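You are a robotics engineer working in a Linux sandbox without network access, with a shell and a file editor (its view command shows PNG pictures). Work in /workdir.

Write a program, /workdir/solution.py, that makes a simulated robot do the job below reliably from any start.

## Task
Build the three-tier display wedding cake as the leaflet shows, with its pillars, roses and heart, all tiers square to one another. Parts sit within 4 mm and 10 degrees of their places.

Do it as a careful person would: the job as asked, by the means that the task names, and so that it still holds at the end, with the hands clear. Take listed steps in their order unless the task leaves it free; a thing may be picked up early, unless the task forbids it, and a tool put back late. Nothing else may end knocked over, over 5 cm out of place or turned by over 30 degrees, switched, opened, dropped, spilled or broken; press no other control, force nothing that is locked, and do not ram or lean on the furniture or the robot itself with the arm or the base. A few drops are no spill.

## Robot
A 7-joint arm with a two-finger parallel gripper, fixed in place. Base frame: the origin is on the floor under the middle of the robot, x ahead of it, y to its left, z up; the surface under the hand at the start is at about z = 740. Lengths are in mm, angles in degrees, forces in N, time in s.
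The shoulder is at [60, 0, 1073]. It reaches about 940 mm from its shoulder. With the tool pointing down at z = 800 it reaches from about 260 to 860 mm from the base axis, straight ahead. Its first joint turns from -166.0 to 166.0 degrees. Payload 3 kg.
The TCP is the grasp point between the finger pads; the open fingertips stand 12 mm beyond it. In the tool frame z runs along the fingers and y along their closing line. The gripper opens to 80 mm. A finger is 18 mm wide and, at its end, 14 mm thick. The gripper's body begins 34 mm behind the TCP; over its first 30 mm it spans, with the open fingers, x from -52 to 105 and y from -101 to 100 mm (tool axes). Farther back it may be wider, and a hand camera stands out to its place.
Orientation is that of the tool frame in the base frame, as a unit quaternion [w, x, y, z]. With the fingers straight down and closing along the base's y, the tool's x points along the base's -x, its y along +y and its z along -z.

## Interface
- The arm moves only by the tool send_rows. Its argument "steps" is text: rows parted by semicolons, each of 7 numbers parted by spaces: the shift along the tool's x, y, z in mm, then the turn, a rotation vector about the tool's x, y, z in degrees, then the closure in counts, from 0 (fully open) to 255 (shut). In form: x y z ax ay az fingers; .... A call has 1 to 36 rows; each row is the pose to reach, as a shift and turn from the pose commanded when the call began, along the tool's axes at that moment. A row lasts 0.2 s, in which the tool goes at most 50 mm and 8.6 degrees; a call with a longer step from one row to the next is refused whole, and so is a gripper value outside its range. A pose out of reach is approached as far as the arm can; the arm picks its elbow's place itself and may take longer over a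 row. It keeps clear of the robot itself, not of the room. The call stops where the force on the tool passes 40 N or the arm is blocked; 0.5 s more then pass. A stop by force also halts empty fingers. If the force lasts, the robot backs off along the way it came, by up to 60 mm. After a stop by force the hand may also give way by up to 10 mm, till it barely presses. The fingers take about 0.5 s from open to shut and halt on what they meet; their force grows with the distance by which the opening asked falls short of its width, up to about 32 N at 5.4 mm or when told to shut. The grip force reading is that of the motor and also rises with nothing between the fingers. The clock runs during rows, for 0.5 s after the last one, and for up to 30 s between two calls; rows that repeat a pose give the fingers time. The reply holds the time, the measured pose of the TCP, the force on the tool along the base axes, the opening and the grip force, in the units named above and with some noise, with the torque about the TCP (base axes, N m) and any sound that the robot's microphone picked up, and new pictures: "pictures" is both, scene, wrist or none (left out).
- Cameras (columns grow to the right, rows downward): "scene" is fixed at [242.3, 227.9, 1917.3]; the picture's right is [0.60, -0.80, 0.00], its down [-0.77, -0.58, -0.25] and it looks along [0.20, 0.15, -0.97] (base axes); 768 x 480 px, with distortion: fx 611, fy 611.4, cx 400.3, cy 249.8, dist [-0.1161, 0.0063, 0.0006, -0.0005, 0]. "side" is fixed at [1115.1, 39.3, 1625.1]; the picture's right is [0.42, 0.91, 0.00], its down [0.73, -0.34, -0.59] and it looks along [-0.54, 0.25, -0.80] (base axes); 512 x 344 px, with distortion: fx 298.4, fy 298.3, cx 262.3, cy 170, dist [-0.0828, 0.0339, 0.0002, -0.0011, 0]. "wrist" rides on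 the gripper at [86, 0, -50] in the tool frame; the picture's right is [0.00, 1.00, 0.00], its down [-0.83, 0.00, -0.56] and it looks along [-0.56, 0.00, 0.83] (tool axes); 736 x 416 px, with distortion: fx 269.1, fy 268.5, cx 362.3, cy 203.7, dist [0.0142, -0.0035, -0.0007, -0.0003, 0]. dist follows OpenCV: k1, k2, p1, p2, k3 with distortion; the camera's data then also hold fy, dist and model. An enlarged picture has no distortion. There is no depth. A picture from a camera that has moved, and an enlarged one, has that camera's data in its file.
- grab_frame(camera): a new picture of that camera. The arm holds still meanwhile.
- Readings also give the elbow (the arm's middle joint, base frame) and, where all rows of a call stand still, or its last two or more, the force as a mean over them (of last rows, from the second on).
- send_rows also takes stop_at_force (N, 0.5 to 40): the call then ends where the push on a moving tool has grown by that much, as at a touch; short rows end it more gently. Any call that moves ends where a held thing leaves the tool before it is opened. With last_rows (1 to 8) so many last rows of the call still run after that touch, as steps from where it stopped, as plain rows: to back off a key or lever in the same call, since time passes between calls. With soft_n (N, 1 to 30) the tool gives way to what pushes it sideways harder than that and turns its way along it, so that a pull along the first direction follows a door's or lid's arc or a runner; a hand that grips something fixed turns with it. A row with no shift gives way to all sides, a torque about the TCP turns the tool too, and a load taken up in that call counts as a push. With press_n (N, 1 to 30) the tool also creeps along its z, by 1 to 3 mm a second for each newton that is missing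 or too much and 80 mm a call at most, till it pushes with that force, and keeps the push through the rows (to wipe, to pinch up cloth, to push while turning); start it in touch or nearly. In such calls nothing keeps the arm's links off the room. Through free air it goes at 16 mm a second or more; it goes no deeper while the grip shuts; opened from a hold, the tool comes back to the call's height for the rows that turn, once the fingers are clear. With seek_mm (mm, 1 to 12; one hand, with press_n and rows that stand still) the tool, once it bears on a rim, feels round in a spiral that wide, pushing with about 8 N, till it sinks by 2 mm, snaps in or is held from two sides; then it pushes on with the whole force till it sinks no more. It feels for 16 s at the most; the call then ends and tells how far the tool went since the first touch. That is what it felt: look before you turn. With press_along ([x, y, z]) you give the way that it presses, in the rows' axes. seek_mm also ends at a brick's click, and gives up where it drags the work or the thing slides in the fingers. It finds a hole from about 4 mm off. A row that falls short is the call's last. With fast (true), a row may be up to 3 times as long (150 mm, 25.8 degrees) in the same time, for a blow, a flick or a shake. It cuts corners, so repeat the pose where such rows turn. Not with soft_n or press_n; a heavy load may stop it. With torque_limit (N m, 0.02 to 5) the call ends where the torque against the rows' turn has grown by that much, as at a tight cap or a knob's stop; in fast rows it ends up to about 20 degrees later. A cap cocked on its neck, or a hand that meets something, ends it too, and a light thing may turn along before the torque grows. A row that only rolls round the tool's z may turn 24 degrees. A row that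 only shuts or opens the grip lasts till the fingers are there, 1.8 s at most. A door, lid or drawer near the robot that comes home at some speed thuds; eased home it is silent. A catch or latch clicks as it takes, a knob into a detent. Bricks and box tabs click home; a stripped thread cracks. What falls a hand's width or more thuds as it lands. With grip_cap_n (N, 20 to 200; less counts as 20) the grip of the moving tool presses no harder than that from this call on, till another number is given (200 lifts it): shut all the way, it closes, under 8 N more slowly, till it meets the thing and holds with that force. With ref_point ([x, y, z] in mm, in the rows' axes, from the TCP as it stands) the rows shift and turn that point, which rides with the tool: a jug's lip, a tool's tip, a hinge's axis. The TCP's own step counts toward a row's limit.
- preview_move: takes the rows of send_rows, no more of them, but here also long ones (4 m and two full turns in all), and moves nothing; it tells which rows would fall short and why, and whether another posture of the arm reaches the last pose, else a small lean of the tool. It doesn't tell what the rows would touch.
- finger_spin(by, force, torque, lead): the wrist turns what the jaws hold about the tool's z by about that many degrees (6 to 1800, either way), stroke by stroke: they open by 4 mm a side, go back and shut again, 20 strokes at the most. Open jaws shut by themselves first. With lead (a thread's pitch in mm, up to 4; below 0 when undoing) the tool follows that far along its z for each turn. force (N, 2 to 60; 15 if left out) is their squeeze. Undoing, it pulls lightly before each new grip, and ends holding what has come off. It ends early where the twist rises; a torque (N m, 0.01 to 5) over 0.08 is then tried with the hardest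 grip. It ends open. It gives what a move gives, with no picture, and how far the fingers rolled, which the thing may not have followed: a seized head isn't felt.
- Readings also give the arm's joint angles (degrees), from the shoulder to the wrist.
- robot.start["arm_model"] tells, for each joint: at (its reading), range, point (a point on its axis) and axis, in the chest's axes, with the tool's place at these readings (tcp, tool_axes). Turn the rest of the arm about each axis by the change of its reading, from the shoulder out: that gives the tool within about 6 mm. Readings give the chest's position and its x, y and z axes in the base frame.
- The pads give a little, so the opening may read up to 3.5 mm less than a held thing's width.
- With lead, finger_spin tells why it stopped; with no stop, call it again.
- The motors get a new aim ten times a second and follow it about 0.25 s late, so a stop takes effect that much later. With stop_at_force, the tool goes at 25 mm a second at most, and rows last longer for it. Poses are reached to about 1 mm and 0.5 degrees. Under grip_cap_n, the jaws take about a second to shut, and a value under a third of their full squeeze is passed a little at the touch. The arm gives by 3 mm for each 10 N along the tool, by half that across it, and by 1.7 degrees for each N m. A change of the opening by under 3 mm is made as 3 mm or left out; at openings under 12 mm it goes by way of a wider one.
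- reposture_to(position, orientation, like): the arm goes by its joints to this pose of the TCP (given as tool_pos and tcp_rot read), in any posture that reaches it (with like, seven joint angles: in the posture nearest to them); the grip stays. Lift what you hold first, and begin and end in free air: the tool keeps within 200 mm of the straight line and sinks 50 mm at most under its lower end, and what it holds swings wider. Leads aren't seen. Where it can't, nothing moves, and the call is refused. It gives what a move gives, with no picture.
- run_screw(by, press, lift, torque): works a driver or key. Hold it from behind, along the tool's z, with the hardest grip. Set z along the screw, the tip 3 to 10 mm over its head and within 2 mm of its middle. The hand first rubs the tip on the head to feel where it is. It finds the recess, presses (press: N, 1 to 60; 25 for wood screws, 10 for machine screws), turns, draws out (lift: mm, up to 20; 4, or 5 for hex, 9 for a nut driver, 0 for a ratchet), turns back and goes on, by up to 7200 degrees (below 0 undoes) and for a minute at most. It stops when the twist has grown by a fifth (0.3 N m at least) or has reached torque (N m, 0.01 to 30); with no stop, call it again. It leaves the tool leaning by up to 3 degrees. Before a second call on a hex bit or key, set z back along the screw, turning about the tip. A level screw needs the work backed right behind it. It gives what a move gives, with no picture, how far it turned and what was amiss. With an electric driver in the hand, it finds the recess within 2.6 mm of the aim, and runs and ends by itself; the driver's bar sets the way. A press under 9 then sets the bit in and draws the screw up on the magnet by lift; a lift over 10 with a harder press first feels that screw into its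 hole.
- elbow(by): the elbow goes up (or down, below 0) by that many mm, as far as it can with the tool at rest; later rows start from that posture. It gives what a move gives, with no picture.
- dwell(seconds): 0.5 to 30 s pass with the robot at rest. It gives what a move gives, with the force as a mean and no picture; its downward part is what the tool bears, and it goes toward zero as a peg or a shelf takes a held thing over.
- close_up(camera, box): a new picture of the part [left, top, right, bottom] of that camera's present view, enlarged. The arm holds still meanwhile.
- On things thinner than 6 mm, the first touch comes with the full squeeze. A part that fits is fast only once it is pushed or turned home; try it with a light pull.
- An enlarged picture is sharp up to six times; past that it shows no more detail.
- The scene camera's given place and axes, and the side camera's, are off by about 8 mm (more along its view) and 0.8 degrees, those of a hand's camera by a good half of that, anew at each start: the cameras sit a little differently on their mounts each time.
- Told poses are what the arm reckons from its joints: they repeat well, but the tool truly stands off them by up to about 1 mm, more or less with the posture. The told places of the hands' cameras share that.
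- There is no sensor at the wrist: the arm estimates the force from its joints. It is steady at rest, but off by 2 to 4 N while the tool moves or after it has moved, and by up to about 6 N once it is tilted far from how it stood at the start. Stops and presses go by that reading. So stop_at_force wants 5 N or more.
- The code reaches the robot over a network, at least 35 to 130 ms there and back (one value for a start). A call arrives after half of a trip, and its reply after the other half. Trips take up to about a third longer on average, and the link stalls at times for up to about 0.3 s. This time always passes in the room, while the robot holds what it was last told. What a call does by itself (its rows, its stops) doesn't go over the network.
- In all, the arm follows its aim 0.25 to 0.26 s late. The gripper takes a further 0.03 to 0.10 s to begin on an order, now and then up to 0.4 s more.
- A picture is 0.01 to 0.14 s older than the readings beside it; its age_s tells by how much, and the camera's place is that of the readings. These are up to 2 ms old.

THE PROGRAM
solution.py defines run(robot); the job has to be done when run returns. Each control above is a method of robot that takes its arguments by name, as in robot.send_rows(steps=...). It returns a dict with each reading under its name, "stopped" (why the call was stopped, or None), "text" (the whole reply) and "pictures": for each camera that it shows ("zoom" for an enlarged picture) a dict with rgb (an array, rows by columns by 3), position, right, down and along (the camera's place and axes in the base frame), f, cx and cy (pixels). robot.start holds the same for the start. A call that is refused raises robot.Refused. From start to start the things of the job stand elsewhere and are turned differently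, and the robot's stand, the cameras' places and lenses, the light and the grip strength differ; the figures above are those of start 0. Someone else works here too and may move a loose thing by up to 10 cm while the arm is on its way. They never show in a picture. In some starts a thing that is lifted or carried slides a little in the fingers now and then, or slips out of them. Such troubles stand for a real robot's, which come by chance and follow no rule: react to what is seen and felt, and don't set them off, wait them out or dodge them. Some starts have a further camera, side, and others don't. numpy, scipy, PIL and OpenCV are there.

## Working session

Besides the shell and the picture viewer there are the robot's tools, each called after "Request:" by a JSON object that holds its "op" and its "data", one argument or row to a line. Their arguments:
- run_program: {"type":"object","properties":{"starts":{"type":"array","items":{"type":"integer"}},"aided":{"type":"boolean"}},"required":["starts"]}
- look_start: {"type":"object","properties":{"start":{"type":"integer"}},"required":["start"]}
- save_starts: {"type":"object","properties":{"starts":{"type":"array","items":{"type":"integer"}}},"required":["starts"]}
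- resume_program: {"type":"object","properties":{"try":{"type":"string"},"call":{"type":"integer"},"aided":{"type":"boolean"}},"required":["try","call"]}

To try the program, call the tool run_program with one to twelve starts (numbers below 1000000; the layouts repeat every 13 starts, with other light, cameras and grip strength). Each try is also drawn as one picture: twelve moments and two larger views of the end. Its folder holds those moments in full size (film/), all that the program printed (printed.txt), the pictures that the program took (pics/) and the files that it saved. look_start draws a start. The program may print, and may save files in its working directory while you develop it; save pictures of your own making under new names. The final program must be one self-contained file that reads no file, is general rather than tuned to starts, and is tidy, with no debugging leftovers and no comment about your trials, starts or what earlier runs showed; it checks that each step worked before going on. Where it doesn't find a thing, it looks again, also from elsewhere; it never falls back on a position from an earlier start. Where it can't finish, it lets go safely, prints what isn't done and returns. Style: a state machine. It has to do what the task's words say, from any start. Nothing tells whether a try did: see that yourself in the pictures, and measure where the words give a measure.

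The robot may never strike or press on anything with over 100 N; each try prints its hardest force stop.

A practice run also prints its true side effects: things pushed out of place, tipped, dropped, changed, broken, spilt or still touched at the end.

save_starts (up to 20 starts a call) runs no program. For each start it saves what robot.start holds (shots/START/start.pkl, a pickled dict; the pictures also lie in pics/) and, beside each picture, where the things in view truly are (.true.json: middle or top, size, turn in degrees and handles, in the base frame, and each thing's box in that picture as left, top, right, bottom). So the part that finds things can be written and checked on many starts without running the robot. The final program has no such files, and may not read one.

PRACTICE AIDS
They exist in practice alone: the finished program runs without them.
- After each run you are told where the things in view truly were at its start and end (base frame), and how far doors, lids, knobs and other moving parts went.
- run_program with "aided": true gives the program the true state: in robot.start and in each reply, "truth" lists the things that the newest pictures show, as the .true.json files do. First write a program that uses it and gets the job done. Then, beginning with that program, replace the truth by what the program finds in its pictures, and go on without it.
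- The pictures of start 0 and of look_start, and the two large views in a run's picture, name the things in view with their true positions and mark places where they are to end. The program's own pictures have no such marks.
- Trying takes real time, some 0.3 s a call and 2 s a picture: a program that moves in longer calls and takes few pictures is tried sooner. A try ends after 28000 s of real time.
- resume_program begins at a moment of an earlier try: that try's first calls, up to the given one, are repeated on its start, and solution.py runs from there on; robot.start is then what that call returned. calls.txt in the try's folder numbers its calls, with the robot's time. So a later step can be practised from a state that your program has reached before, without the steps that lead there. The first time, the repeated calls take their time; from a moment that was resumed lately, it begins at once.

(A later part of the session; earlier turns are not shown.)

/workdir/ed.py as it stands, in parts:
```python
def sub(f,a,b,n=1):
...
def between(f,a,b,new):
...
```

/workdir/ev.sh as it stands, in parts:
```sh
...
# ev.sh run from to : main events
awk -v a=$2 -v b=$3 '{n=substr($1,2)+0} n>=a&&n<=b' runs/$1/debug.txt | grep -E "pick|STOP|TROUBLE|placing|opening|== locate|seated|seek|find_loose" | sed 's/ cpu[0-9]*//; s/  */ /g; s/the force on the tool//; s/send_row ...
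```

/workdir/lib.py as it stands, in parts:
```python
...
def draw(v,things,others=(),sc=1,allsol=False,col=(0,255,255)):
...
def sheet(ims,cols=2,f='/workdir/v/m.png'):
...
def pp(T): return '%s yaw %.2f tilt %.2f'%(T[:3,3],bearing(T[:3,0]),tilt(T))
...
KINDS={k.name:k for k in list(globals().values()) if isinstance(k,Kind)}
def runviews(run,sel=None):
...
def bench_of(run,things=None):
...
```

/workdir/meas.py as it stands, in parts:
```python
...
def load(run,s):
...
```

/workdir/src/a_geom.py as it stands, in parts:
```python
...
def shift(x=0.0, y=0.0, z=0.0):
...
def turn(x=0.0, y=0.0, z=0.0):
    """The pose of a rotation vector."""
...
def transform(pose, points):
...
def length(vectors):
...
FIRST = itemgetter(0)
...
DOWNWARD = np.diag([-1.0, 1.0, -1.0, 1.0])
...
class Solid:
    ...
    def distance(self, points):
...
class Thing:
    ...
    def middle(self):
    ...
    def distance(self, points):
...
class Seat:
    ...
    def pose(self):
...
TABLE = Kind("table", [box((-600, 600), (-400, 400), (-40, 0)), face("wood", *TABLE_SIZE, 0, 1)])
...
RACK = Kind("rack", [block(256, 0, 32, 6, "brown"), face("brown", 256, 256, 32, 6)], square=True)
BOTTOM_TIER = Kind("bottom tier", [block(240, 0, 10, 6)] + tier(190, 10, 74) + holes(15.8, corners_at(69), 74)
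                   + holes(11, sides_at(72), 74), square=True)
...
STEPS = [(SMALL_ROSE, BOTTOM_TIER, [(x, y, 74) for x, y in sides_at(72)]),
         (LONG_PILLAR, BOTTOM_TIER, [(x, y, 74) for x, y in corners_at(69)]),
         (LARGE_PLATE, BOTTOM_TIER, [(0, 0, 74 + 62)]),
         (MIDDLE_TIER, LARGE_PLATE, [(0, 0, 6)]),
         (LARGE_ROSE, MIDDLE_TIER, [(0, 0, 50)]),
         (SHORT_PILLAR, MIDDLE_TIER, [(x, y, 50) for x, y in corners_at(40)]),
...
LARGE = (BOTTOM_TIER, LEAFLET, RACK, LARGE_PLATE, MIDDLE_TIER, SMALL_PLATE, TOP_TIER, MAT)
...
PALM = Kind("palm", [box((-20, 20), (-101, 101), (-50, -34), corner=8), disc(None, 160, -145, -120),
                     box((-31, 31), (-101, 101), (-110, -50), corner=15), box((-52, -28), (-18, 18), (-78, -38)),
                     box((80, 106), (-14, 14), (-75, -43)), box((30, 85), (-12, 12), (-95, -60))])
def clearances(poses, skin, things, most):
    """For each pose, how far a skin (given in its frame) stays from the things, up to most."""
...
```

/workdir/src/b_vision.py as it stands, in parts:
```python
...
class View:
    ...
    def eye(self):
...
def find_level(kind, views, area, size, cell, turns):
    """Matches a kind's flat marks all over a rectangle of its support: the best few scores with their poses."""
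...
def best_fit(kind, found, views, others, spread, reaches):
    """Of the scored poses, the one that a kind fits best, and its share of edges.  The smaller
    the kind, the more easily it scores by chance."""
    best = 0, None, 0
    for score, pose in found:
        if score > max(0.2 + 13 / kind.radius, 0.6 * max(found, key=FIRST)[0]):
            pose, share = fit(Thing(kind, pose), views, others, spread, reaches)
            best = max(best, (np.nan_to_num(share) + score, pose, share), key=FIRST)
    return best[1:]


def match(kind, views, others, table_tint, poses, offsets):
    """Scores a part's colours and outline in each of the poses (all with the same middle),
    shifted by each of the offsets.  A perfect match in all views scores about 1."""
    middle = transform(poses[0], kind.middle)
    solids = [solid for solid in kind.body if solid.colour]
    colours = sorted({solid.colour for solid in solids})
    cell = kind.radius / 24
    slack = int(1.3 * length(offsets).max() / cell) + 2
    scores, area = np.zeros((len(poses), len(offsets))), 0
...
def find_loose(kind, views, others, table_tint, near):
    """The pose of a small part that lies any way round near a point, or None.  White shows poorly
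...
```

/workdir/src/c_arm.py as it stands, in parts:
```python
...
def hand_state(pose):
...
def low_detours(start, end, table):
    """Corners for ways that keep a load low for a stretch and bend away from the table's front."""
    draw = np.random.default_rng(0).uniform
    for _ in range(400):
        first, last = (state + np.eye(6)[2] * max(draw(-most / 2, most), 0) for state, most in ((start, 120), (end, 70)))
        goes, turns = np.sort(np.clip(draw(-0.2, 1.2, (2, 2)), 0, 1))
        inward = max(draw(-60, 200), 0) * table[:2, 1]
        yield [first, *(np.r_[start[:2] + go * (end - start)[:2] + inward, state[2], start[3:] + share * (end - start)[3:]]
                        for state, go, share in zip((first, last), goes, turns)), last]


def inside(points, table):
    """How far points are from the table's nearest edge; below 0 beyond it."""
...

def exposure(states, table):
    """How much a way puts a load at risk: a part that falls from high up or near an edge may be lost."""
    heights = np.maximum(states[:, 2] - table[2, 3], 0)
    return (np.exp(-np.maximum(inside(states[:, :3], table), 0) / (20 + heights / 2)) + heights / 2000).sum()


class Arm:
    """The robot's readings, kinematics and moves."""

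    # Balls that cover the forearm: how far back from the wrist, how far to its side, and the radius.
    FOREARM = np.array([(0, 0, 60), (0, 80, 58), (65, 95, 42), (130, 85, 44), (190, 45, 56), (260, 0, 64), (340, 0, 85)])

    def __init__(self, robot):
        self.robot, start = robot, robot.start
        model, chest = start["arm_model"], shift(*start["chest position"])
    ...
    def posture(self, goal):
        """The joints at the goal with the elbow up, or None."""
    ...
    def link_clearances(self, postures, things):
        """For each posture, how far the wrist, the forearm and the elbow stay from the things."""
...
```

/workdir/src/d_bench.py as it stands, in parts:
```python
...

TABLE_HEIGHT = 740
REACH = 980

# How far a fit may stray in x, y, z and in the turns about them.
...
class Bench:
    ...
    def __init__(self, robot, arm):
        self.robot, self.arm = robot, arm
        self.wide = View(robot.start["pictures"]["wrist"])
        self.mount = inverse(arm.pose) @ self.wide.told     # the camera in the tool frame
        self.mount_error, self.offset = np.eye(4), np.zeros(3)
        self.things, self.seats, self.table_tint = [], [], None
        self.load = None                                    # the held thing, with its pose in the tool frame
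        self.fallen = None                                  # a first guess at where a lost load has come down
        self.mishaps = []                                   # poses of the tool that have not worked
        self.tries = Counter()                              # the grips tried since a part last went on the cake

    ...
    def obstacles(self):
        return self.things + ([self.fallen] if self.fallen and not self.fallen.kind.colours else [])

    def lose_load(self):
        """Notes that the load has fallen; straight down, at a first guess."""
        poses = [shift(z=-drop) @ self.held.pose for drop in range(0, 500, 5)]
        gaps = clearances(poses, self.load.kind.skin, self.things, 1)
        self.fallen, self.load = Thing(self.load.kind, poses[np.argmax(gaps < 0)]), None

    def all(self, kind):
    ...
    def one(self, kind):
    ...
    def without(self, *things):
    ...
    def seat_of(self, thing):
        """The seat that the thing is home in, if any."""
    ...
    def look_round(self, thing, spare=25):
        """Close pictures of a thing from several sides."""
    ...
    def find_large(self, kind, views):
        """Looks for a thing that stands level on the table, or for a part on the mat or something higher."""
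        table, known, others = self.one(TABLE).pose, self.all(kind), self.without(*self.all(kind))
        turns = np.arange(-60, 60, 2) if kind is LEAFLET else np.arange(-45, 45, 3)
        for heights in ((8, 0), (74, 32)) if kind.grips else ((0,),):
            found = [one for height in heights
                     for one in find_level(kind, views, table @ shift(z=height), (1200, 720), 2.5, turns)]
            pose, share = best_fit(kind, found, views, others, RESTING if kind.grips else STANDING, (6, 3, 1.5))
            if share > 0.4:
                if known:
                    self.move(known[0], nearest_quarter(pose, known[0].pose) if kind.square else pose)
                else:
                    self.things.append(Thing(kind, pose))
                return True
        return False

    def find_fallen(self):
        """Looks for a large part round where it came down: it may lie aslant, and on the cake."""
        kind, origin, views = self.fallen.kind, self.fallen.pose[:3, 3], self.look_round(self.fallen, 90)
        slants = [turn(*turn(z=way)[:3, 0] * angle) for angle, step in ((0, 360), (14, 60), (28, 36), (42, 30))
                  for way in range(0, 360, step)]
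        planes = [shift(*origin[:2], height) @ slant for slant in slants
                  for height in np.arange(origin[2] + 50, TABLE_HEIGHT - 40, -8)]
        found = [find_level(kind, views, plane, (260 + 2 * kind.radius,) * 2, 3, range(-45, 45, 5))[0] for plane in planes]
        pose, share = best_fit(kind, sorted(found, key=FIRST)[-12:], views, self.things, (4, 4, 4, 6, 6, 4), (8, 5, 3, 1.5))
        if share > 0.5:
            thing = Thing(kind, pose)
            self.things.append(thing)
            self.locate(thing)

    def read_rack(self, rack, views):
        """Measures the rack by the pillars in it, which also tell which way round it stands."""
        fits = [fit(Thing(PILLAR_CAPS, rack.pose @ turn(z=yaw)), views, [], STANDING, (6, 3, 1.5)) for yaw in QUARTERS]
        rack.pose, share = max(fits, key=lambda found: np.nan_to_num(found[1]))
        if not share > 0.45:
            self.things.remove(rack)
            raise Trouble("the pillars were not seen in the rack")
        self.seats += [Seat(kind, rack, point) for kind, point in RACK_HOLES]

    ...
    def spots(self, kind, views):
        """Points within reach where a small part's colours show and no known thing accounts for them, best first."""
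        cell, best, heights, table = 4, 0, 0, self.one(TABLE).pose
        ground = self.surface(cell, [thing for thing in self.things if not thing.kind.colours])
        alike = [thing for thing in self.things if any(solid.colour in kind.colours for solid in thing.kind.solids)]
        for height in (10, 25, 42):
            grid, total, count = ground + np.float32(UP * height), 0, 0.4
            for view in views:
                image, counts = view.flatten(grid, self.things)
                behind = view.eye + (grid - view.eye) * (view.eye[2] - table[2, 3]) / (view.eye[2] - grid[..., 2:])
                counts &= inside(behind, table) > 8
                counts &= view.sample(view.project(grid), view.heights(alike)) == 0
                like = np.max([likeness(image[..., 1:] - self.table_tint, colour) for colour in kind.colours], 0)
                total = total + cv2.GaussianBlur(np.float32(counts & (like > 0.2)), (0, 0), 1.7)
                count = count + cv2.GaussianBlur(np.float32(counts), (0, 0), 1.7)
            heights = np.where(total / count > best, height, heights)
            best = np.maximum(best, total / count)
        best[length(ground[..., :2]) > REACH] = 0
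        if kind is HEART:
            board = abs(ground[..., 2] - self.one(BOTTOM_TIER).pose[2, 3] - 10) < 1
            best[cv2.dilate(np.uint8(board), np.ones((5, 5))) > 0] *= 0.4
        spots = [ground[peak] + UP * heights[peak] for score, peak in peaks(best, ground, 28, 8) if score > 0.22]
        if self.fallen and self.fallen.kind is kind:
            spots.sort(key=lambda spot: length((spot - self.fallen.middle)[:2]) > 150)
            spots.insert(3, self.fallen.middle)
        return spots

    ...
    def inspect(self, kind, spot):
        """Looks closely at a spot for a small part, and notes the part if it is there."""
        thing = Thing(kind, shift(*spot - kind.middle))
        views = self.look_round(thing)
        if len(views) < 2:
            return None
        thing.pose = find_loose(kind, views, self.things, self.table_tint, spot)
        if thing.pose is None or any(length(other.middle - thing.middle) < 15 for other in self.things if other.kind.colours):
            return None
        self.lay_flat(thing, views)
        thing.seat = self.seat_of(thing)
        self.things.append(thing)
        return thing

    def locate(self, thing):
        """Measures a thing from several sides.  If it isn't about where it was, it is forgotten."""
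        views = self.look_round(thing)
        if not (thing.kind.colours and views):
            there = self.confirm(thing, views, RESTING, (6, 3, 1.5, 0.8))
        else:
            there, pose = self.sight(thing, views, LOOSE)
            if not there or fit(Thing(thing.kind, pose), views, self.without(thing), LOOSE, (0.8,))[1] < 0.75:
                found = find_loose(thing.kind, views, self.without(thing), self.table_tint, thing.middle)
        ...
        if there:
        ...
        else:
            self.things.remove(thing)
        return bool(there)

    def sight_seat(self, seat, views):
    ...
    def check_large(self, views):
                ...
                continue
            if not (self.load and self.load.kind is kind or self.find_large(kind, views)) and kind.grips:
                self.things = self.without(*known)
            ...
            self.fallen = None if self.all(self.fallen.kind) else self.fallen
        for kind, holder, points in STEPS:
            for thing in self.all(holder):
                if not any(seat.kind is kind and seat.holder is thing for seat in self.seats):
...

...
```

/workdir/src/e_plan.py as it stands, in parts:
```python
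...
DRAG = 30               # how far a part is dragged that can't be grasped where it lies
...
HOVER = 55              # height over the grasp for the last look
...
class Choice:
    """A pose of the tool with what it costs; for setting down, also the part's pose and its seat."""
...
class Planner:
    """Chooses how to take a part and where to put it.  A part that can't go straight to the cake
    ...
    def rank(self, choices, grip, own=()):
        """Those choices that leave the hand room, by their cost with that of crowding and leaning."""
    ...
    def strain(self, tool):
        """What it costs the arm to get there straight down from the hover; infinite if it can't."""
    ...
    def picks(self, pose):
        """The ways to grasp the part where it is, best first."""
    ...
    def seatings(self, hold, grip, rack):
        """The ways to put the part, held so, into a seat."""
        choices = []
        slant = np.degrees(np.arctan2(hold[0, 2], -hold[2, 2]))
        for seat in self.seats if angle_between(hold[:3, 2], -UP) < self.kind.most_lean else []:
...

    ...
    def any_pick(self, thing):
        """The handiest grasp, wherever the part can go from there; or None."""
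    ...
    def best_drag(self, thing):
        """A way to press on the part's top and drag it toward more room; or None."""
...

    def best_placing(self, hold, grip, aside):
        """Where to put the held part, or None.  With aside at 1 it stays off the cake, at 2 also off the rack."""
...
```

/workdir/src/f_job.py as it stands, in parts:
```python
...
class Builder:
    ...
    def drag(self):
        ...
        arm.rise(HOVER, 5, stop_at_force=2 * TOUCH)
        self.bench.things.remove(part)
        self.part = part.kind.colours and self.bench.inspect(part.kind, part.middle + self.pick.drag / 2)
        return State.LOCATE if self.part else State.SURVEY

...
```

```bash
cd /workdir && grep -h "DROP" runs/026_start{15,20,9,11,12}/printed.txt; sed -n 175,376p src/a_geom.py
```

```text
DROP middle tier 5 17 [654. 259. 874.]
DROP large rose 12 19 [470. 554. 983.]
DROP large plate 6 18 [731. 295. 852.]
DROP middle tier 1 15 [476.  90. 837.]
DROP short pillar 8 19 [348. 599. 901.]
DROP top tier 7 18 [560. 376. 912.]
DROP long pillar 13 14 [485. 514. 912.]
DROP short pillar 18 19 [ 484.  474. 1014.]
DROP small plate 17 25 [ 630.  490. 1023.]
DROP long pillar 4 15 [363. 710. 883.]
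DROP large rose 5 19 [300. 592. 880.]
DROP short pillar 16 19 [ 548.  492. 1012.]


def corners_at(offset):
    return [(offset, offset), (-offset, offset), (-offset, -offset), (offset, -offset)]


def sides_at(offset):
    return [(0, offset), (-offset, 0), (offset, 0), (0, -offset)]


@dataclass(eq=False)
class Grip:
    """Where a part is pinched.  The roll is that of the closing line from the part's y, the
    slant that of the fingers from the part's axis (above 0 the camera's side is up), and the rise
    how much higher they may hold.  A grip by the ends closes along the axis."""
    point: tuple
    width: float
    rolls: tuple = tuple(range(0, 360, 15))
    most_slant: float = 180
    best_slant: float = 0
    most_rise: float = 11
    by_ends: bool = False
    cost: float = 0


@dataclass(eq=False)
class Kind:
    """A sort of thing.  Its origin is the middle of the face that it is seated on."""
    name: str
    solids: list
    grips: list = field(default_factory=list)
    depth: float = 0          # how far it goes into, or onto, its seat
    square: bool = False      # whether its turn about z matters
    rests: tuple = (0,)       # the tilts at which it lies on a level surface
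    colours: tuple = ()       # what it is picked out by, if it is small
    most_lean: float = 60     # how far the hand may lean with it

    def __post_init__(self):
        self.white = self.colours == ("white",)
        self.body = [solid for solid in self.solids if not solid.flat]
        self.corners = np.vstack([solid.corners for solid in self.solids])
        self.middle = (self.corners.min(0) + self.corners.max(0)) / 2
        self.radius = length(self.corners - self.middle).max()

    @cached_property
    def skin(self):
        return bunches(np.vstack([solid.skin(8) for solid in self.body]))


@dataclass(eq=False)
class Thing:
    kind: Kind
    pose: np.ndarray
    seat: object = None       # the seat that it stands in, if any

    @property
    def middle(self):
        return transform(self.pose, self.kind.middle)

    @property
    def corners(self):
        return transform(self.pose, self.kind.corners)

    @property
    def built_in(self):
        return self.seat is not None and self.seat.on_cake

    def distance(self, points):
        local = transform(inverse(self.pose), points)
        return np.min([solid.distance(local) for solid in self.kind.body], 0)


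@dataclass(eq=False)
class Seat:
    """A place for a part on another thing: on the cake, or else in the rack."""
    kind: Kind
    holder: Thing
    point: tuple

    @property
    def pose(self):
        return self.holder.pose @ shift(*self.point)

    @property
    def on_cake(self):
        return self.holder.kind is not RACK


def pillar(name, foot, depth, width, shaft, height, pin):
    solids = [peg("white", foot, depth), disc("white", width, 0, 5), disc(None, shaft + 2, 5, 7),
              Solid("white", [(7, shaft / 2), (height - 7, shaft / 2 - 0.5)]),
              disc(None, shaft + 1, height - 7, height - 5),
              disc("white", width, height - 5, height),
              Solid("white", [(height, pin / 2), (height + 6.5, pin / 2), (height + 9, 1.5)])]
    return Kind(name, solids, [Grip((0, 0, height - 2.5), width), Grip((0, 0, height / 2 - 5), shaft, cost=3)],
                depth, rests=(90,), colours=("white",))


def plate(name, side, thickness, offset, bore, boss, height):
    top = thickness + height
    solids = [block(side, 0, thickness, 6), face("white", side - 0.4, side - 0.4, thickness, 6.5),
              Solid("white", [(thickness, boss / 2), (top - 2.5, boss / 2), (top, boss / 2 - 2.5)])]
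    return Kind(name, solids + holes(bore, corners_at(offset), thickness),
                [Grip((0, 0, thickness + 15), boss, most_slant=30, most_rise=6)], 9, True)


def tier(side, low, high):
    return [Solid(None, [(low, 7), (high - 3.5, 7), (high, 3.5)], (side / 2 - 7,) * 2),
            block(side + 5, low, low + 15, 7), face("white", side - 1.2, side - 1.2, high - 1.5, 7)]


ACROSS = turn(x=90)
QUARTERS = (0, 90, 180, 270)
TABLE_SIZE = 1200, 800

TABLE = Kind("table", [box((-600, 600), (-400, 400), (-40, 0)), face("wood", *TABLE_SIZE, 0, 1)])
WALLS = Kind("walls", [box((-700, -600), (-1200, 500), (-100, 1000)), box((-700, 1200), (400, 500), (-100, 1000)),
                       box((-700, 1200), (150, 400), (350, 1000))])
LEAFLET = Kind("leaflet", [box((-210, 210), (0, 297), (-8, 0), frame=turn(x=60)),
                           box((-210, 210), (0, 150), (0, 1)), box((-210, 210), (148, 150), (0, 255)),
                           face("white", 420, 297, 0, 1, turn(x=60) @ shift(y=148.5))])
MAT = Kind("mat", [block(320, 0, 8, 10), face("teal", 320, 320, 8, 10)], square=True)
RACK = Kind("rack", [block(256, 0, 32, 6, "brown"), face("brown", 256, 256, 32, 6)], square=True)
BOTTOM_TIER = Kind("bottom tier", [block(240, 0, 10, 6)] + tier(190, 10, 74) + holes(15.8, corners_at(69), 74)
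                   + holes(11, sides_at(72), 74), square=True)
MIDDLE_TIER = Kind("middle tier", tier(120, 0, 50) + holes(34.2, [(0, 0)], 50) + holes(13.5, corners_at(40), 50),
                   [Grip((x, y, 44), 45, rolls, most_slant=0, most_rise=0) for (x, y), rolls in
                    zip(sides_at(38), [(0, 180), (90, 270), (90, 270), (0, 180)])], 25, True)
TOP_TIER = Kind("top tier", tier(56, 0, 42) + holes(19.9, [(0, 0)], 42), [Grip((0, 0, 33), 56, QUARTERS, most_slant=30, most_rise=6)], 23, True)
LARGE_PLATE = plate("large plate", 160, 6, 69, 8.4, 30, 25)
SMALL_PLATE = plate("small plate", 100, 5, 40, 7.5, 16, 22.5)
LONG_PILLAR = pillar("long pillar", 12, 25, 21, 16, 62, 7)
SHORT_PILLAR = pillar("short pillar", 10, 20, 19, 14, 48, 6)
SMALL_ROSE = Kind("small rose", [peg("white", 7, 20), disc("green", 26, 0, 3),
                                 Solid("pink", [(3, 10), (8, 15), (14, 16.5), (19, 14), (22, 8)])],
                  [Grip((0, 0, 15), 33, best_slant=-20), Grip((0, 0, 18.5), 33, most_slant=65, best_slant=-20),
                   Grip((0, 0, 1), 42, (0, 180), by_ends=True, cost=3), Grip((0, 0, -18), 7, most_rise=0, cost=6)],
                  20, rests=(90, 180), colours=("pink", "green"))
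LARGE_ROSE = Kind("large rose", [peg("white", 30, 16), disc("green", 38, 0, 3),
                                 Solid("red", [(3, 14), (11, 21), (19, 23), (26, 19), (30, 11)])],
                  [Grip((0, 0, 19), 46, best_slant=-15), Grip((0, 0, 7), 46, (0, 180), by_ends=True, cost=3),
                   Grip((0, 0, -16), 30, most_rise=0, cost=6)],
                  16, rests=(90, 180), colours=("red", "green"))
HEART = Kind("heart", [peg("gold", 16, 14), disc("gold", 25.6, 0, 4.5),
                       disc("gold", 25.6, -4, 4, shift(11.8, 0, 35.4) @ ACROSS),
                       disc("gold", 25.6, -4, 4, shift(-11.8, 0, 35.4) @ ACROSS),
                       box((-14, 14), (-14, 14), (-4, 4), "gold", frame=shift(z=25.4) @ ACROSS @ turn(z=45))],
             [Grip((0, 0, 37), 8, (0, 180)), *(Grip((0, y, 35.4), 49, (90, 270)) for y in (-2.5, 2.5)),
              Grip((0, 0, 2.2), 25.6, (75, 90, 105, 255, 270, 285)),
              Grip((0, 0, 17), 60, (0, 180), by_ends=True, cost=3)],
             14, True, (101.4,), ("gold",), 105)

# The leaflet's steps: the part, what it goes on, and where.
STEPS = [(SMALL_ROSE, BOTTOM_TIER, [(x, y, 74) for x, y in sides_at(72)]),
         (LONG_PILLAR, BOTTOM_TIER, [(x, y, 74) for x, y in corners_at(69)]),
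         (LARGE_PLATE, BOTTOM_TIER, [(0, 0, 74 + 62)]),
         (MIDDLE_TIER, LARGE_PLATE, [(0, 0, 6)]),
         (LARGE_ROSE, MIDDLE_TIER, [(0, 0, 50)]),
         (SHORT_PILLAR, MIDDLE_TIER, [(x, y, 50) for x, y in corners_at(40)]),
         (SMALL_PLATE, MIDDLE_TIER, [(0, 0, 50 + 48)]),
         (TOP_TIER, SMALL_PLATE, [(0, 0, 5)]),
         (HEART, TOP_TIER, [(0, 0, 42)])]
LARGE = (BOTTOM_TIER, LEAFLET, RACK, LARGE_PLATE, MIDDLE_TIER, SMALL_PLATE, TOP_TIER, MAT)
RACK_HOLES = ([(kind, (x, y, 32)) for kind, y in ((LONG_PILLAR, 96), (SHORT_PILLAR, 32), (SMALL_ROSE, -96))
               for x in (-96, -32, 32, 96)] + [(LARGE_ROSE, (-45, -32, 32)), (HEART, (45, -32, 32))])
PILLAR_CAPS = Kind("pillar caps", [disc("white", 2 * cap.rim[0], *cap.z, shift(*point)) for kind, point in RACK_HOLES
                                   if kind in (LONG_PILLAR, SHORT_PILLAR) for cap in kind.solids[-2:-1]])


@lru_cache(maxsize=None)
def fingers(opening):
    """The two fingers, in the tool frame."""
    near = opening / 2
    return Kind("fingers", [box((-width, width), (near, near + thickness), z, frame=side)
                            for side in (turn(), turn(z=180))
                            for width, thickness, z in ((9, 14, (0, 12)), (10, 20, (-14, 0)), (10.5, 28, (-34, -14)))])


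PALM = Kind("palm", [box((-20, 20), (-101, 101), (-50, -34), corner=8), disc(None, 160, -145, -120),
                     box((-31, 31), (-101, 101), (-110, -50), corner=15), box((-52, -28), (-18, 18), (-78, -38)),
                     box((80, 106), (-14, 14), (-75, -43)), box((30, 85), (-12, 12), (-95, -60))])


def clearances(poses, skin, things, most):
    """For each pose, how far a skin (given in its frame) stays from the things, up to most."""
    poses = np.asarray(poses)
    rotations, places = poses[:, :3, :3].transpose(0, 2, 1), poses[:, None, :3, 3]
    middles = skin.mean(1)
    radii, cloud = length(skin - middles[:, None]).max(1), middles @ rotations + places
    low, high = cloud.min(1) - radii.max(), cloud.max(1) + radii.max()
    result = np.full(len(poses), float(most))
    for thing in things:
        for solid in thing.kind.body:
            corners = transform(thing.pose, solid.corners)
            close = np.flatnonzero(((high > corners.min(0) - most) & (low < corners.max(0) + most)).all(1) & (result > -5))
            if len(close):
                back = inverse(thing.pose)
                gaps = solid.distance(transform(back, cloud[close].reshape(-1, 3))).reshape(len(close), -1)
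                pose, bunch = np.nonzero(gaps - radii < result[close, None])
                points = transform(back, skin[bunch] @ rotations[close[pose]] + places[close[pose]])
                np.minimum.at(result, close[pose], solid.distance(points.reshape(-1, 3)).reshape(-1, BUNCH).min(1))
    return result
```

```bash
cd /workdir && cat > t5.py <<'EOF'
from lib import *
for run,name in (('026_start15','large rose'),('026_start12','short pillar')):
    b=bench_of(run)
    print(run,'table',pp(b.one(TABLE).pose),'cake',pp(b.one(BOTTOM_TIER).pose),'rack',pp(b.one(RACK).pose))
    for t in b.all(KINDS[name]):
        if t.seat: continue
        print(pp(t.pose),t.middle,t.pose[:3,2],[ (o.kind.name,round(o.distance(t.corners).min(),1)) for o in b.without(t) if o.distance(t.corners).min()<40])
        for m in (1.3,0.2,-1):
            p=Planner(b,t,m); P=p.picks(t.pose); print(m,len(P),p.any_pick(t) is not None, p.best_drag(t) is not None)
EOF
python3 t5.py; python3 - <<'EOF'
from lib import *
ims=[]
for run in ('026_start15','026_start12'):
    vs,L=runviews(run,lambda e:True)
    vs=[v for v in vs if 'locate' in v.tag][-3:]
    ims+=[cv2.resize(v.rgb,(490,277)) for v in vs]
sheet(ims,3)
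EOF
```

```text
026_start15 table [674.37 508.98 740.74] yaw -45.22 tilt 0.00 cake [559.81 411.93 740.74] yaw -36.54 tilt 0.00 rack [339.87 587.48 740.74] yaw -45.22 tilt 0.00
[458.5  500.62 773.35] yaw 83.64 tilt 100.70 [453.7  495.7  772.05] [-0.69 -0.7  -0.19] [('table', np.float64(6.5)), ('bottom tier', np.float64(2.4)), ('rack', np.float64(-5.0)), ('short pillar', np.float64(21.3))]
1.3 0 False False
0.2 0 False False
-1 893 True True
026_start12 table [605.63 508.92 740.87] yaw -45.40 tilt 0.00 cake [519.88 407.78 740.86] yaw -45.66 tilt 0.00 rack [276.65 591.36 740.86] yaw -47.60 tilt 0.00
[584.03 538.49 757.12] yaw -88.91 tilt 98.61 [593.37 554.22 754.35] [ 0.5   0.85 -0.15] [('table', np.float64(-0.3)), ('bottom tier', np.float64(4.1))]
1.3 109 False False
0.2 135 False False
-1 1009 False False<string>:1462: RuntimeWarning: divide by zero encountered in scalar divide
```

View /workdir/v/m.png

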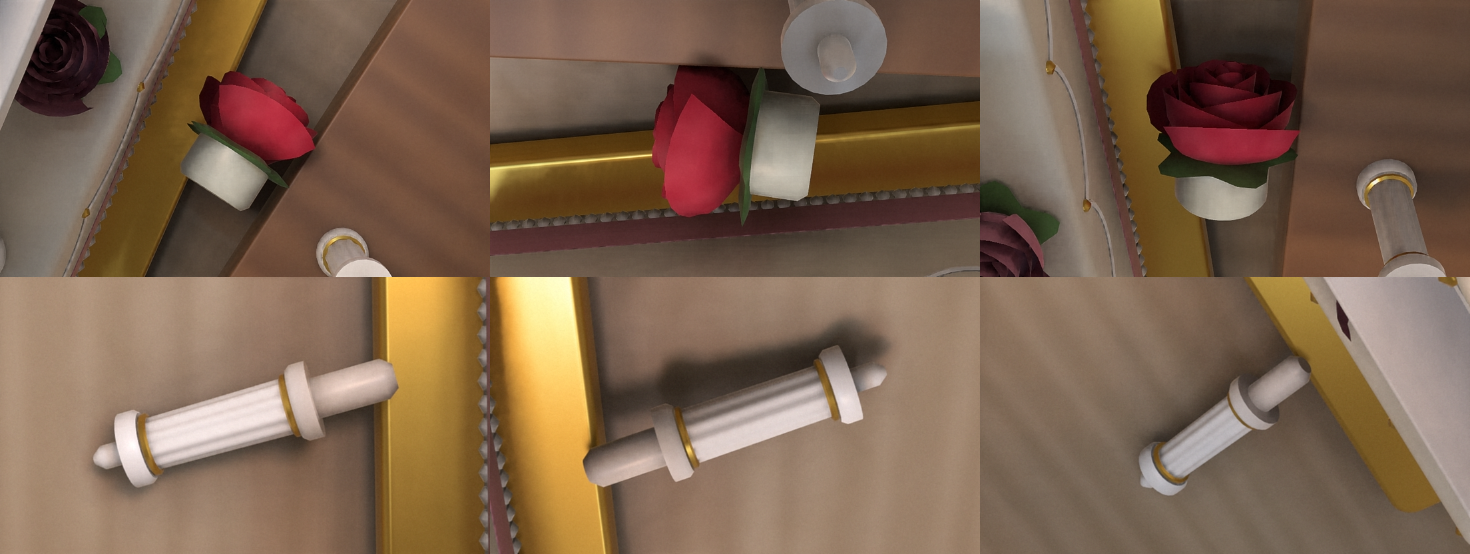

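```bash
cd /workdir && cat > t5.py <<'EOF'
from lib import *
run,name='026_start12','short pillar'
b=bench_of(run)
t=[t for t in b.all(KINDS[name]) if not t.seat][0]
p=Planner(b,t,0.2); P=p.picks(t.pose)
from collections import Counter
for c in P[:135:6]:
    tool=c.tool
    po=[b.arm.posture(shift(z=h)@tool) for h in (0,HOVER)]
    print(hand_state(tool).round(), [None if j is None else j.round() for j in po][0], None if any(j is None for j in po) else b.arm.link_clearances(po,p.others).round(), clearances([shift(z=h)@tool for h in (15,30,HOVER)],PALM.skin,p.others,9).round())
print([ (t.kind.name, t.middle.round()) for t in b.things if t.built_in][-4:])
EOF
python3 t5.py
```

```text
[607. 577. 759. -12.   7.  59.] None None [9. 9. 7.]
[607. 577. 759. -20.  12.  59.] None None [9. 9. 9.]
[607. 577. 758. -16.  10.  59.] None None [9. 9. 9.]
[607. 577. 759. -33.  20.  59.] None None [9. 9. 9.]
[ 607.  577.  759.    5.   -3. -121.] [  46.   69.    0.   57.    2.   48. -194.] [-33. -22.] [8. 9. 9.]
[607. 577. 756. -12.   7.  59.] None None [9. 9. 7.]
[ 607.  577.  756.  -12.    7. -121.] None None [9. 9. 9.]
[ 607.  577.  756.  -16.   10. -121.] None None [9. 9. 9.]
[594. 555. 763. -16.  10.  59.] None None [-0. -3.  5.]
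[ 594.  555.  763.  -12.    7. -121.] None None [9. 9. 9.]
[594. 555. 763. -20.  12.  59.] None None [ 3. -2.  9.]
[594. 555. 760. -37.  22.  59.] None None [8. 9. 9.]
[594. 555. 763. -33.  20.  59.] None None [9. 9. 9.]
[594. 555. 760. -42.  25.  59.] None None [8. 9. 9.]
[594. 555. 763. -42.  25.  59.] None None [8. 9. 9.]
[ 594.  555.  757.  -20.   12. -121.] None None [9. 9. 9.]
[594. 555. 757. -33.  20.  59.] None None [7. 9. 9.]
[594. 555. 765. -49.  14.  55.] None None [9. 9. 9.]
[ 594.  555.  763.    5.   15. -122.] None None [9. 9. 9.]
[594. 555. 763. -36.   5.  57.] None None [6. 2. 9.]
[ 594.  555.  762.  -19.   -6. -120.] None None [9. 9. 9.]
[594. 555. 757. -12.   7.  59.] None None [ 7. -2. -2.]
[607. 577. 758.  -7.   4.  59.] None None [9. 6. 3.]
[('large rose', array([520., 407., 940.])), ('short pillar', array([520., 465., 951.])), ('short pillar', array([463., 409., 950.])), ('short pillar', array([519., 352., 951.]))]
```

```bash
cd /workdir && grep -n "DROP top" runs/026_start9/debug.txt | cut -c1-120; awk '/DROP top/{f=1} f' runs/026_start9/debug.txt | grep -vE 'confirm ,|^\S+ \S+ \S+ +<' | sed 's/ cpu[0-9]*//; s/  */ /g' | grep -E "top tier|TROUBLE|==" | cut -c1-170 | head -24; echo; awk '/DROP small plate/{f=1} f' runs/026_start11/debug.txt | grep -vE 'confirm ,|^\S+ \S+ \S+ +<' | sed 's/ cpu[0-9]*//; s/  */ /g' | grep -E "small plate|TROUBLE|==|fallen" | cut -c1-170 | head -14
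```

```text
658:[678 v189 cpu141] DROP top tier 7 18 [559.6 375.8 912.4]
[678 v189] DROP top tier 7 18 [559.6 375.8 912.4]
[681 v189] TROUBLE Trouble('the arm was stopped on its way')
[681 v189] == recover 
[684 v189] == survey 
[697 v195] find_large , top tier, [v189, v190, v191, v192, v193, v194] -> True
[697 v195] == foresee 
[697 v195] == choose 
[697 v195] == locate <top tier [575.93 394.55 744.55] yaw -29.1 tilt 7.1>
[705 v198] fit top tier [v195, v196, v197] share 0.38 d [-2.16 -0.23 2.07] [-0.68 0.86 -0.39]
[705 v198] locate , <top tier [575.93 394.55 744.55] yaw -29.1 tilt 7.1> -> False
[705 v198] TROUBLE Trouble('the top tier is no longer where it was')
[705 v198] == recover 
[706 v198] == survey 
[720 v204] find_large , top tier, [v198, v199, v200, v201, v202, v203] -> False
[720 v204] == foresee 
[720 v204] == choose 
[720 v204] TROUBLE Trouble('no top tier was found')
[720 v204] == recover 
[721 v204] == survey 
[735 v210] find_large , top tier, [v204, v205, v206, v207, v208, v209] -> False
[735 v210] == foresee 
[735 v210] == choose 
[735 v210] TROUBLE Trouble('no top tier was found')
[735 v210] == recover 

[603 v168] DROP small plate 17 25 [ 630. 490.1 1023.2]
[606 v168] TROUBLE Trouble('the arm was stopped on its way')
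[606 v168] == recover 
[609 v168] == survey 
[623 v174] find_large , small plate, [v168, v169, v170, v171, v172, v173] -> False
[636 v180] locate , <small plate [632.07 492.25 747.74] yaw -46.6 tilt 9.0> -> True
[636 v180] == foresee 
[636 v180] == choose 
[636 v180] == locate <small plate [631.75 491.94 748.14] yaw -46.4 tilt 8.7>
[642 v183] fit small plate [v180, v181, v182] share 0.82 d [-0.11 0.17 -0.52] [ 0.13 0.1 -0.04]
[642 v183] locate , <small plate [631.75 491.94 748.14] yaw -46.4 tilt 8.7> -> True
[642 v183] == approach 
[645 v184] fit small plate [v183] share 0.94 d [0.19 0.32 0.17] [-0.01 -0.19 0.06]
[646 v184] == drag 
```

```bash
cd /workdir && awk '/DROP large plate/{f=1} f' runs/026_start20/debug.txt | grep -vE 'confirm ,|^\S+ \S+ \S+ +<' | sed 's/ cpu[0-9]*//; s/  */ /g' | grep -E "large plate|TROUBLE|==|fallen" | cut -c1-170 | head -14; echo; awk '/DROP small plate/{f=1} f' runs/026_start11/debug.txt | grep -vE 'confirm ,|^\S+ \S+ \S+ +<' | sed 's/ cpu[0-9]*//; s/  */ /g' | grep -E "small plate|TROUBLE|==|fallen|STOP|pick" | cut -c1-170 | sed -n 13,24p; cat dev/log.py | cut -c1-200; cat dev/tr.py | cut -c1-200; grep -h "fit .*\(plate\|tier\) " runs/02[26]_*/debug.txt | grep -v "bottom tier" | awk '{for(i=1;i<=NF;i++) if($i=="share") print $5,$6, substr($(i+1),1,3)}' | sort | uniq -c | awk '{printf "%s %s %s:%s; ", $2,$3,$4,$1}'
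```

```text
[320 v87] DROP large plate 6 18 [731.3 295. 851.6]
[323 v87] TROUBLE Trouble('the arm was stopped on its way')
[323 v87] == recover 
[326 v87] == survey 
[341 v93] find_large , large plate, [v87, v88, v89, v90, v91, v92] -> True
[341 v93] == foresee 
[341 v93] == choose 
[341 v93] == locate <large plate [455.4 408.85 771.5 ] yaw -44.3 tilt 2.8>
[347 v96] fit large plate [v93, v94, v95] share 0.95 d [2.55 0.48 2.19] [-0.42 -0.04 -0.68]
[347 v96] locate , <large plate [455.4 408.85 771.5 ] yaw -44.3 tilt 2.8> -> True
[347 v96] TROUBLE Trouble('no way to take the large plate')
[347 v96] == recover 
[348 v96] == survey 
[363 v102] == foresee 

[642 v183] == approach 
[645 v184] fit small plate [v183] share 0.94 d [0.19 0.32 0.17] [-0.01 -0.19 0.06]
[646 v184] == drag 
[647 v184] STOP send_rows stopped in row 22: the force on the tool changed by as much as was ask [636.5, 490.7, 788.0] [0.2, -2.6, 2.1]
[650 v184] == survey 
[664 v190] find_large , small plate, [v184, v185, v186, v187, v188, v189] -> False
[664 v190] == foresee 
[664 v190] == choose 
[664 v190] TROUBLE Trouble('no small plate was found')
[664 v190] == recover 
[665 v190] == survey 
[677 v196] find_large , small plate, [v190, v191, v192, v193, v194, v195] -> False


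import pickle as _pk, time as _tm
np.set_printoptions(precision=2,suppress=True,linewidth=200)
LOG=dict(views=[],events=[])
def pp(T): return '%s yaw %.1f tilt %.1f'%(T[:3,3],bearing(T[:3,0]),tilt(T))
_dbg=open('debug.txt','w') if __name__!='solution' or True else None
def dbg(*a): print('[%d v%d cpu%.0f]'%(LOG.get('calls',0),len(LOG['views']),_tm.process_time()),*a,file=_dbg,flush=True)
def _dump(b): return [(t.kind.name,t.pose.copy(),(t.seat.holder.kind.name,t.seat.point) if t.seat else None) for t in b.things]
_pic=Bench.picture
def _picture(self,points=None):
    v=_pic(self,points); v.index=len(LOG['views']); LOG['bench']=None
    LOG['views'].append(dict(told=v.told,pose=v.pose,f=v.focal[0],tool=self.arm.pose,opening=self.arm.opening,tag=LOG.get('tag'),things=[(t.kind.name,t.pose.copy()) for t in self.things],joints=self.a
    LOG['cal']=(self.offset,self.mount,self.mount_error); LOG['tint']=self.table_tint
    return v
Bench.picture=_picture
def _save(): _pk.dump(LOG,open('log.pkl','wb'))
def _short(x):
    if isinstance(x,Thing): return '<%s %s>'%(x.kind.name,pp(x.pose))
    if isinstance(x,Kind): return x.name
    if isinstance(x,View): return 'v%s'%getattr(x,'index','?')
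    if isinstance(x,np.ndarray): return pp(x) if x.shape==(4,4) else str(x) if x.size<10 else 'arr'
    if isinstance(x,(list,tuple)): return '['+', '.join(_short(y) for y in x[:7])+']' if not (len(x)>2 and isinstance(x[0],Thing)) else '..'
    if isinstance(x,float): return '%.2f'%x
    if isinstance(x,(Bench,Arm)): return ''
    if isinstance(x,Seat): return 'seat(%s,%s)'%(x.holder.kind.name,x.point)
    return str(x)[:80]
def _trace(owner,name):
    f=owner[name] if isinstance(owner,dict) else getattr(owner,name)
    def g(*a,**k):
        s=', '.join(_short(x) for x in a)
        try: r=f(*a,**k)
        except Trouble as e: dbg(name,s,'TROUBLE',e); raise
        dbg(name,s,'->',_short(r)); return r
    if isinstance(owner,dict): owner[name]=g
    else: setattr(owner,name,g)
class _Counted:
    def __init__(s,r): s._r=r; s.start=r.start; s.Refused=r.Refused
    def __getattr__(s,n):
        f=getattr(s._r,n)
        def g(**k):
            LOG['calls']=LOG.get('calls',0)+1; r=f(**k)
            if r.get('stopped'): dbg("STOP",n,r["stopped"][:70],r.get('tool_pos'),r.get('ft_force'))
            return r
        return g
_settle=Arm.settle
def _s(self,goal):
    _settle(self,goal); m=inverse(self.pose)@goal
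    if length(m[:3,3])>.35 or length(rotation_vector(m))>.3: dbg('   settle miss',(goal-self.pose)[:3,3],rotation_vector(m))
_sk=Arm.seek
def _s3(self):
    p=self.pose; _sk(self); dbg('   seek',(self.pose-p)[:3,3])
Arm.seek=_s3
_ss=Bench.sight_seat
def _s2(self,seat,views):
    r=_ss(self,seat,views); dbg('   seat seen off by',(r-seat.pose)[:3,3]); return r
Bench.sight_seat=_s2
for n in ('find_large','inspect','spots','locate','confirm'): _trace(Bench,n)
for n in ('find_loose',): _trace(globals(),n)
_fit=fit
def fit(thing,views,others,spread,reaches=(3,1.5,.8),frame=None):
    r=_fit(thing,views,others,spread,reaches,frame)
    if LOG.get('tag') not in ('survey',) and len(views)<=3:
        d=inverse(frame if frame is not None else shift(*thing.middle)); m=d@r[0]@inverse(thing.pose)@inverse(d)
        (frame is None or r[1]>.6) and dbg('   fit',thing.kind.name,_short(views),'hand' if frame is not None else '','share %.2f'%r[1],'d',m[:3,3],rotation_vector(m))
    return r
def _state(name):
    f=getattr(Builder,name)
    def g(self):
        LOG['tag']=name; dbg('==',name,_short(self.part) if name in('locate',) else '')
        try: r=f(self)
        except Exception as e: dbg('   TROUBLE',repr(e)); raise
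        finally: LOG['things']=_dump(self.bench)
        if name=='survey': [dbg('     ',_short(t),_short(t.seat)) for t in self.bench.things[2:]]; _save()
        if name=='locate': dbg('   pick',hand_state(self.pick.tool),'cost %.1f'%self.pick.cost,'grip',self.pick.grip.point)
        if name=='grasp': dbg('   opening',self.arm.opening,'hold',self.hold[:3,3],self.hold[:3,2])
        if name=='carry': dbg('   placing',hand_state(self.placing.tool),'cost %.1f'%self.placing.cost,_short(self.placing.seat))
        if name=='set_down': dbg('   left %.1f'%self.height_left(),(self.aim()-self.arm.pose)[:3,3],self.arm.force,self.arm.opening)
        if name=='verify' and self.part.seat: m=inverse(self.part.seat.pose)@self.part.pose; dbg('   seated',m[:3,3],tilt(m))
        return r
    setattr(Builder,name,g)
for s in State:
    if s is not State.DONE: _state(s.name.lower())
MOST_TROUBLES=int(9)
def run(robot):
    LOG['start']={k:v for k,v in robot.start.items() if k!='pictures'}
    try: Builder(_Counted(robot)).run()
    finally: _save()
large plate 0.7:7; large plate 0.8:27; large plate 0.9:89; middle tier 0.6:1; middle tier 0.7:28; middle tier 0.8:63; middle tier 0.9:107; small plate 0.6:1; small plate 0.7:8; small plate 0.8:42; small plate 0.9:41; top tier 0.3:2; top tier 0.5:1; top tier 0.6:9; top tier 0.7:54; top tier 0.8:30; top tier 0.9:5; 
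```

```bash
cd /workdir && cp -r src /tmp/src_before && python3 - <<'EOF'
from ed import *
sub('a_geom.py','TABLE_SIZE = 1200, 800\n','TABLE_SIZE, TABLE_HEIGHT = (1200, 800), 740\n')
sub('d_bench.py','TABLE_HEIGHT = 740\nREACH = 980\n','REACH = 980\n')
sub('d_bench.py','''        self.fallen = None                                  # a first guess at where a lost load has come down
''','''        self.missing = {}                                   # for each kind, a guess at where a lost part lies
''')
sub('d_bench.py','''        return self.things + ([self.fallen] if self.fallen and not self.fallen.kind.colours else [])
''','''        return self.things + [thing for thing in self.missing.values() if thing.kind in LARGE]

    def add(self, thing):
        self.things.append(thing)
        self.missing.pop(thing.kind, None)

    def forget(self, thing):
        self.things.remove(thing)
        self.missing[thing.kind] = thing
''')
sub('d_bench.py','''        self.fallen, self.load = Thing(self.load.kind, poses[np.argmax(gaps < 0)]), None
''','''        self.missing[self.load.kind] = Thing(self.load.kind, poses[np.argmax(gaps < 0)])
        self.load = None
''')
sub('d_bench.py','''                    self.things.append(Thing(kind, pose))
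                return True''','''                    self.add(Thing(kind, pose))
                return True''')
between('d_bench.py','    def find_fallen(self):','    def read_rack','')
sub('d_bench.py','''                    self.things.append(thing)
                    break''','''                    self.add(thing)
                    break''')
sub('d_bench.py','''        if self.fallen and self.fallen.kind is kind:
            spots.sort(key=lambda spot: length((spot - self.fallen.middle)[:2]) > 150)
            spots.insert(3, self.fallen.middle)
''','''        if kind in self.missing:
            spots.sort(key=lambda spot: length((spot - self.missing[kind].middle)[:2]) > 150)
            spots.insert(3, self.missing[kind].middle)
''')
sub('d_bench.py','''        """Looks closely at a spot for a small part, and notes the part if it is there."""
        thing = Thing(kind, shift(*spot - kind.middle))
        views = self.look_round(thing)
        if len(views) < 2:
            return None
        thing.pose = find_loose(kind, views, self.things, self.table_tint, spot)
''','''        """Looks closely at a spot for a part, and notes the part if it is there."""
        thing = Thing(kind, shift(*spot - kind.middle))
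        views = self.look_round(thing, 90 if kind in LARGE else 25)
        if len(views) < 2:
            return None
        thing.pose = (find_aslant(kind, views, self.things, spot) if kind in LARGE
                      else find_loose(kind, views, self.things, self.table_tint, spot))
''')
sub('d_bench.py','''        thing.seat = self.seat_of(thing)
        self.things.append(thing)
        return thing''','''        thing.seat = self.seat_of(thing)
        self.add(thing)
        return thing''')
sub('d_bench.py','''        else:
            self.things.remove(thing)
        return bool(there)''','''        else:
            self.forget(thing)
        return bool(there)''')
between('d_bench.py','''            if not (self.load and self.load.kind is kind or self.find_large''','''        for kind, holder, points in STEPS:
            for thing in self.all(holder)''','''            if self.load and self.load.kind is kind or kind in self.missing and self.inspect(kind, self.missing[kind].middle):
                continue
            if not self.find_large(kind, views) and known and kind.grips:
                self.forget(known[0])
''')
sub('b_vision.py','''    """Of the scored poses, the one that a kind fits best, and its share of edges.  The smaller
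    the kind, the more easily it scores by chance."""
    best = 0, None, 0
    for score, pose in found:
        if score > max(0.2 + 13 / kind.radius, 0.6 * max(found, key=FIRST)[0]):
''','''    """Of the scored poses outside the other things, the one that a kind fits best, and its share
    of edges.  The smaller the kind, the more easily it scores by chance."""
    found = [(score, pose) for score, pose in found if not kind.grips
             or all(other.distance(transform(pose, kind.middle[None]))[0] > -8 for other in others)]
    best = 0, None, 0
    for score, pose in sorted(found, key=FIRST)[-12:]:
        if score > max(0.2 + 13 / kind.radius, 0.6 * max(found, key=FIRST)[0]):
''')
sub('b_vision.py','''def match(kind,''','''def find_aslant(kind, views, others, near):
    """The pose of a large part that lies level or aslant, at any height, round a point; or None."""
    slants = [turn(*turn(z=way)[:3, 0] * angle) for angle, step in ((0, 360), (14, 60), (28, 36), (42, 30))
              for way in range(0, 360, step)]
    found = [find_level(kind, views, shift(*near[:2], height) @ slant, [260 + 2 * kind.radius] * 2, 3, range(-45, 45, 5))[0]
             for slant in slants for height in np.arange(near[2] + 40, TABLE_HEIGHT - 40, -8)]
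    pose, share = best_fit(kind, found, views, others, (4, 4, 4, 6, 6, 4), (8, 5, 3, 1.5, 0.8))
    return pose if share > 0.5 else None


def match(kind,''')
sub('f_job.py','''        self.bench.things.remove(part)
        self.part = part.kind.colours and self.bench.inspect(part.kind, part.middle + self.pick.drag / 2)
''','''        self.bench.forget(part)
        self.part = self.bench.inspect(part.kind, part.middle + self.pick.drag / 2)
''')
between('e_plan.py','''        choices = []
        for way, room, end in zip(ways, rooms, ends):''','''    def best_placing''','''        costs = np.maximum(length(ends[:, :2]) - 750, 0) / 8 - np.minimum(rooms, 70) / 5
        leans = [np.eye(4), *(turn(*way * lean) for way in ways[::2] for lean in (15, 30))]
        choices = self.rank([Choice(0, shift(*top) @ lean @ turn(z=yaw) @ DOWNWARD @ shift(z=-12), grip, thing.pose)
                             for lean in leans for yaw in range(0, 360, 30)], grip)
        choices = list(islice((choice for choice in choices if self.strain(choice.tool) < np.inf), 12))
        for choice, index in sorted(product(choices, range(len(ways))), key=lambda pair: pair[0].cost + costs[pair[1]]):
            choice.drag = DRAG * ways[index]
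            end = shift(*choice.drag) @ choice.tool
            if self.rank([Choice(0, end)], grip) and self.strain(end) < np.inf:
                return choice
        return None

''')
between('c_arm.py','def exposure','class Arm','''def exposure(states, table):
    """How much a way puts a load at risk: a part that falls from high up, near an edge or far out may be lost."""
    heights = np.maximum(states[:, 2] - table[2, 3], 0)
    room = np.maximum([inside(states[:, :3], table), 820 - length(states[:, :2])], 0)
    return (np.exp(-room / (20 + heights / 2)).sum(0) + heights / 2000).sum()


''')
sub('c_arm.py','max(draw(-60, 200), 0)','max(draw(-60, 160), 0)')
EOF
grep -n "import" src/a_geom.py; grep -n "fallen" src/*.py; cat t2.py
```

```text
8:from collections import Counter
9:from contextlib import suppress
10:from dataclasses import dataclass, field
11:from enum import Enum, auto
12:from functools import cached_property, lru_cache
13:from itertools import product, takewhile
14:from operator import itemgetter
15:from time import process_time
17:import cv2
18:import numpy as np
19:from scipy.optimize import least_squares
20:from scipy.spatial.transform import Rotation
src/d_bench.py:67:        """Notes that the load has fallen; straight down, at a first guess."""
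from lib import *
import lib
run=sys.argv[1]
LOG=pickle.load(open(f'runs/{run}/log.pkl','rb')); V=LOG['views']
b=bench_of(run); arm=b.arm
real=low_detours
for i,e in enumerate(V[:-1]):
    if e['tag']=='lift' and V[i+1]['tag']=='set_down':
        prev=V[i-1]['things']; now=e['things']
        gone=[(n,P) for n,P in prev if not any(n==m and abs(P-Q).max()<3 for m,Q in now)]
        gone=min(gone,key=lambda g:length(g[1][:3,3]-e['tool'][:3,3]))
        k=KINDS[gone[0]]; hold=inverse(e['tool'])@shift(z=k.depth+20)@gone[1]
        b.things=[Thing(KINDS[n],P) for n,P in now]; b.load=Thing(k,hold); arm.pose=e['tool']; arm.joints=e['joints']; arm.opening=e['opening']
        out=[]
        for c in (0,255):
            arm.closure=c; t=time.time(); legs=arm.route(V[i+1]['tool'],b.things,b.hand_skin); t=time.time()-t
            if legs is None: out.append('none'); continue
            S=np.array([hand_state(p) for l in legs for p in l+l[-1:]]); T=b.things[0].pose
            L=transform(inverse(T),S[:,:3])
            out.append('rows %2d expo %5.1f zmax %3.0f dmin %3.0f t %.1f'%(len(S),exposure(S,T),L[:,2].max(),L[:,1].min()+400,t))
        print('%-12s'%k.name,' | '.join(out))
```

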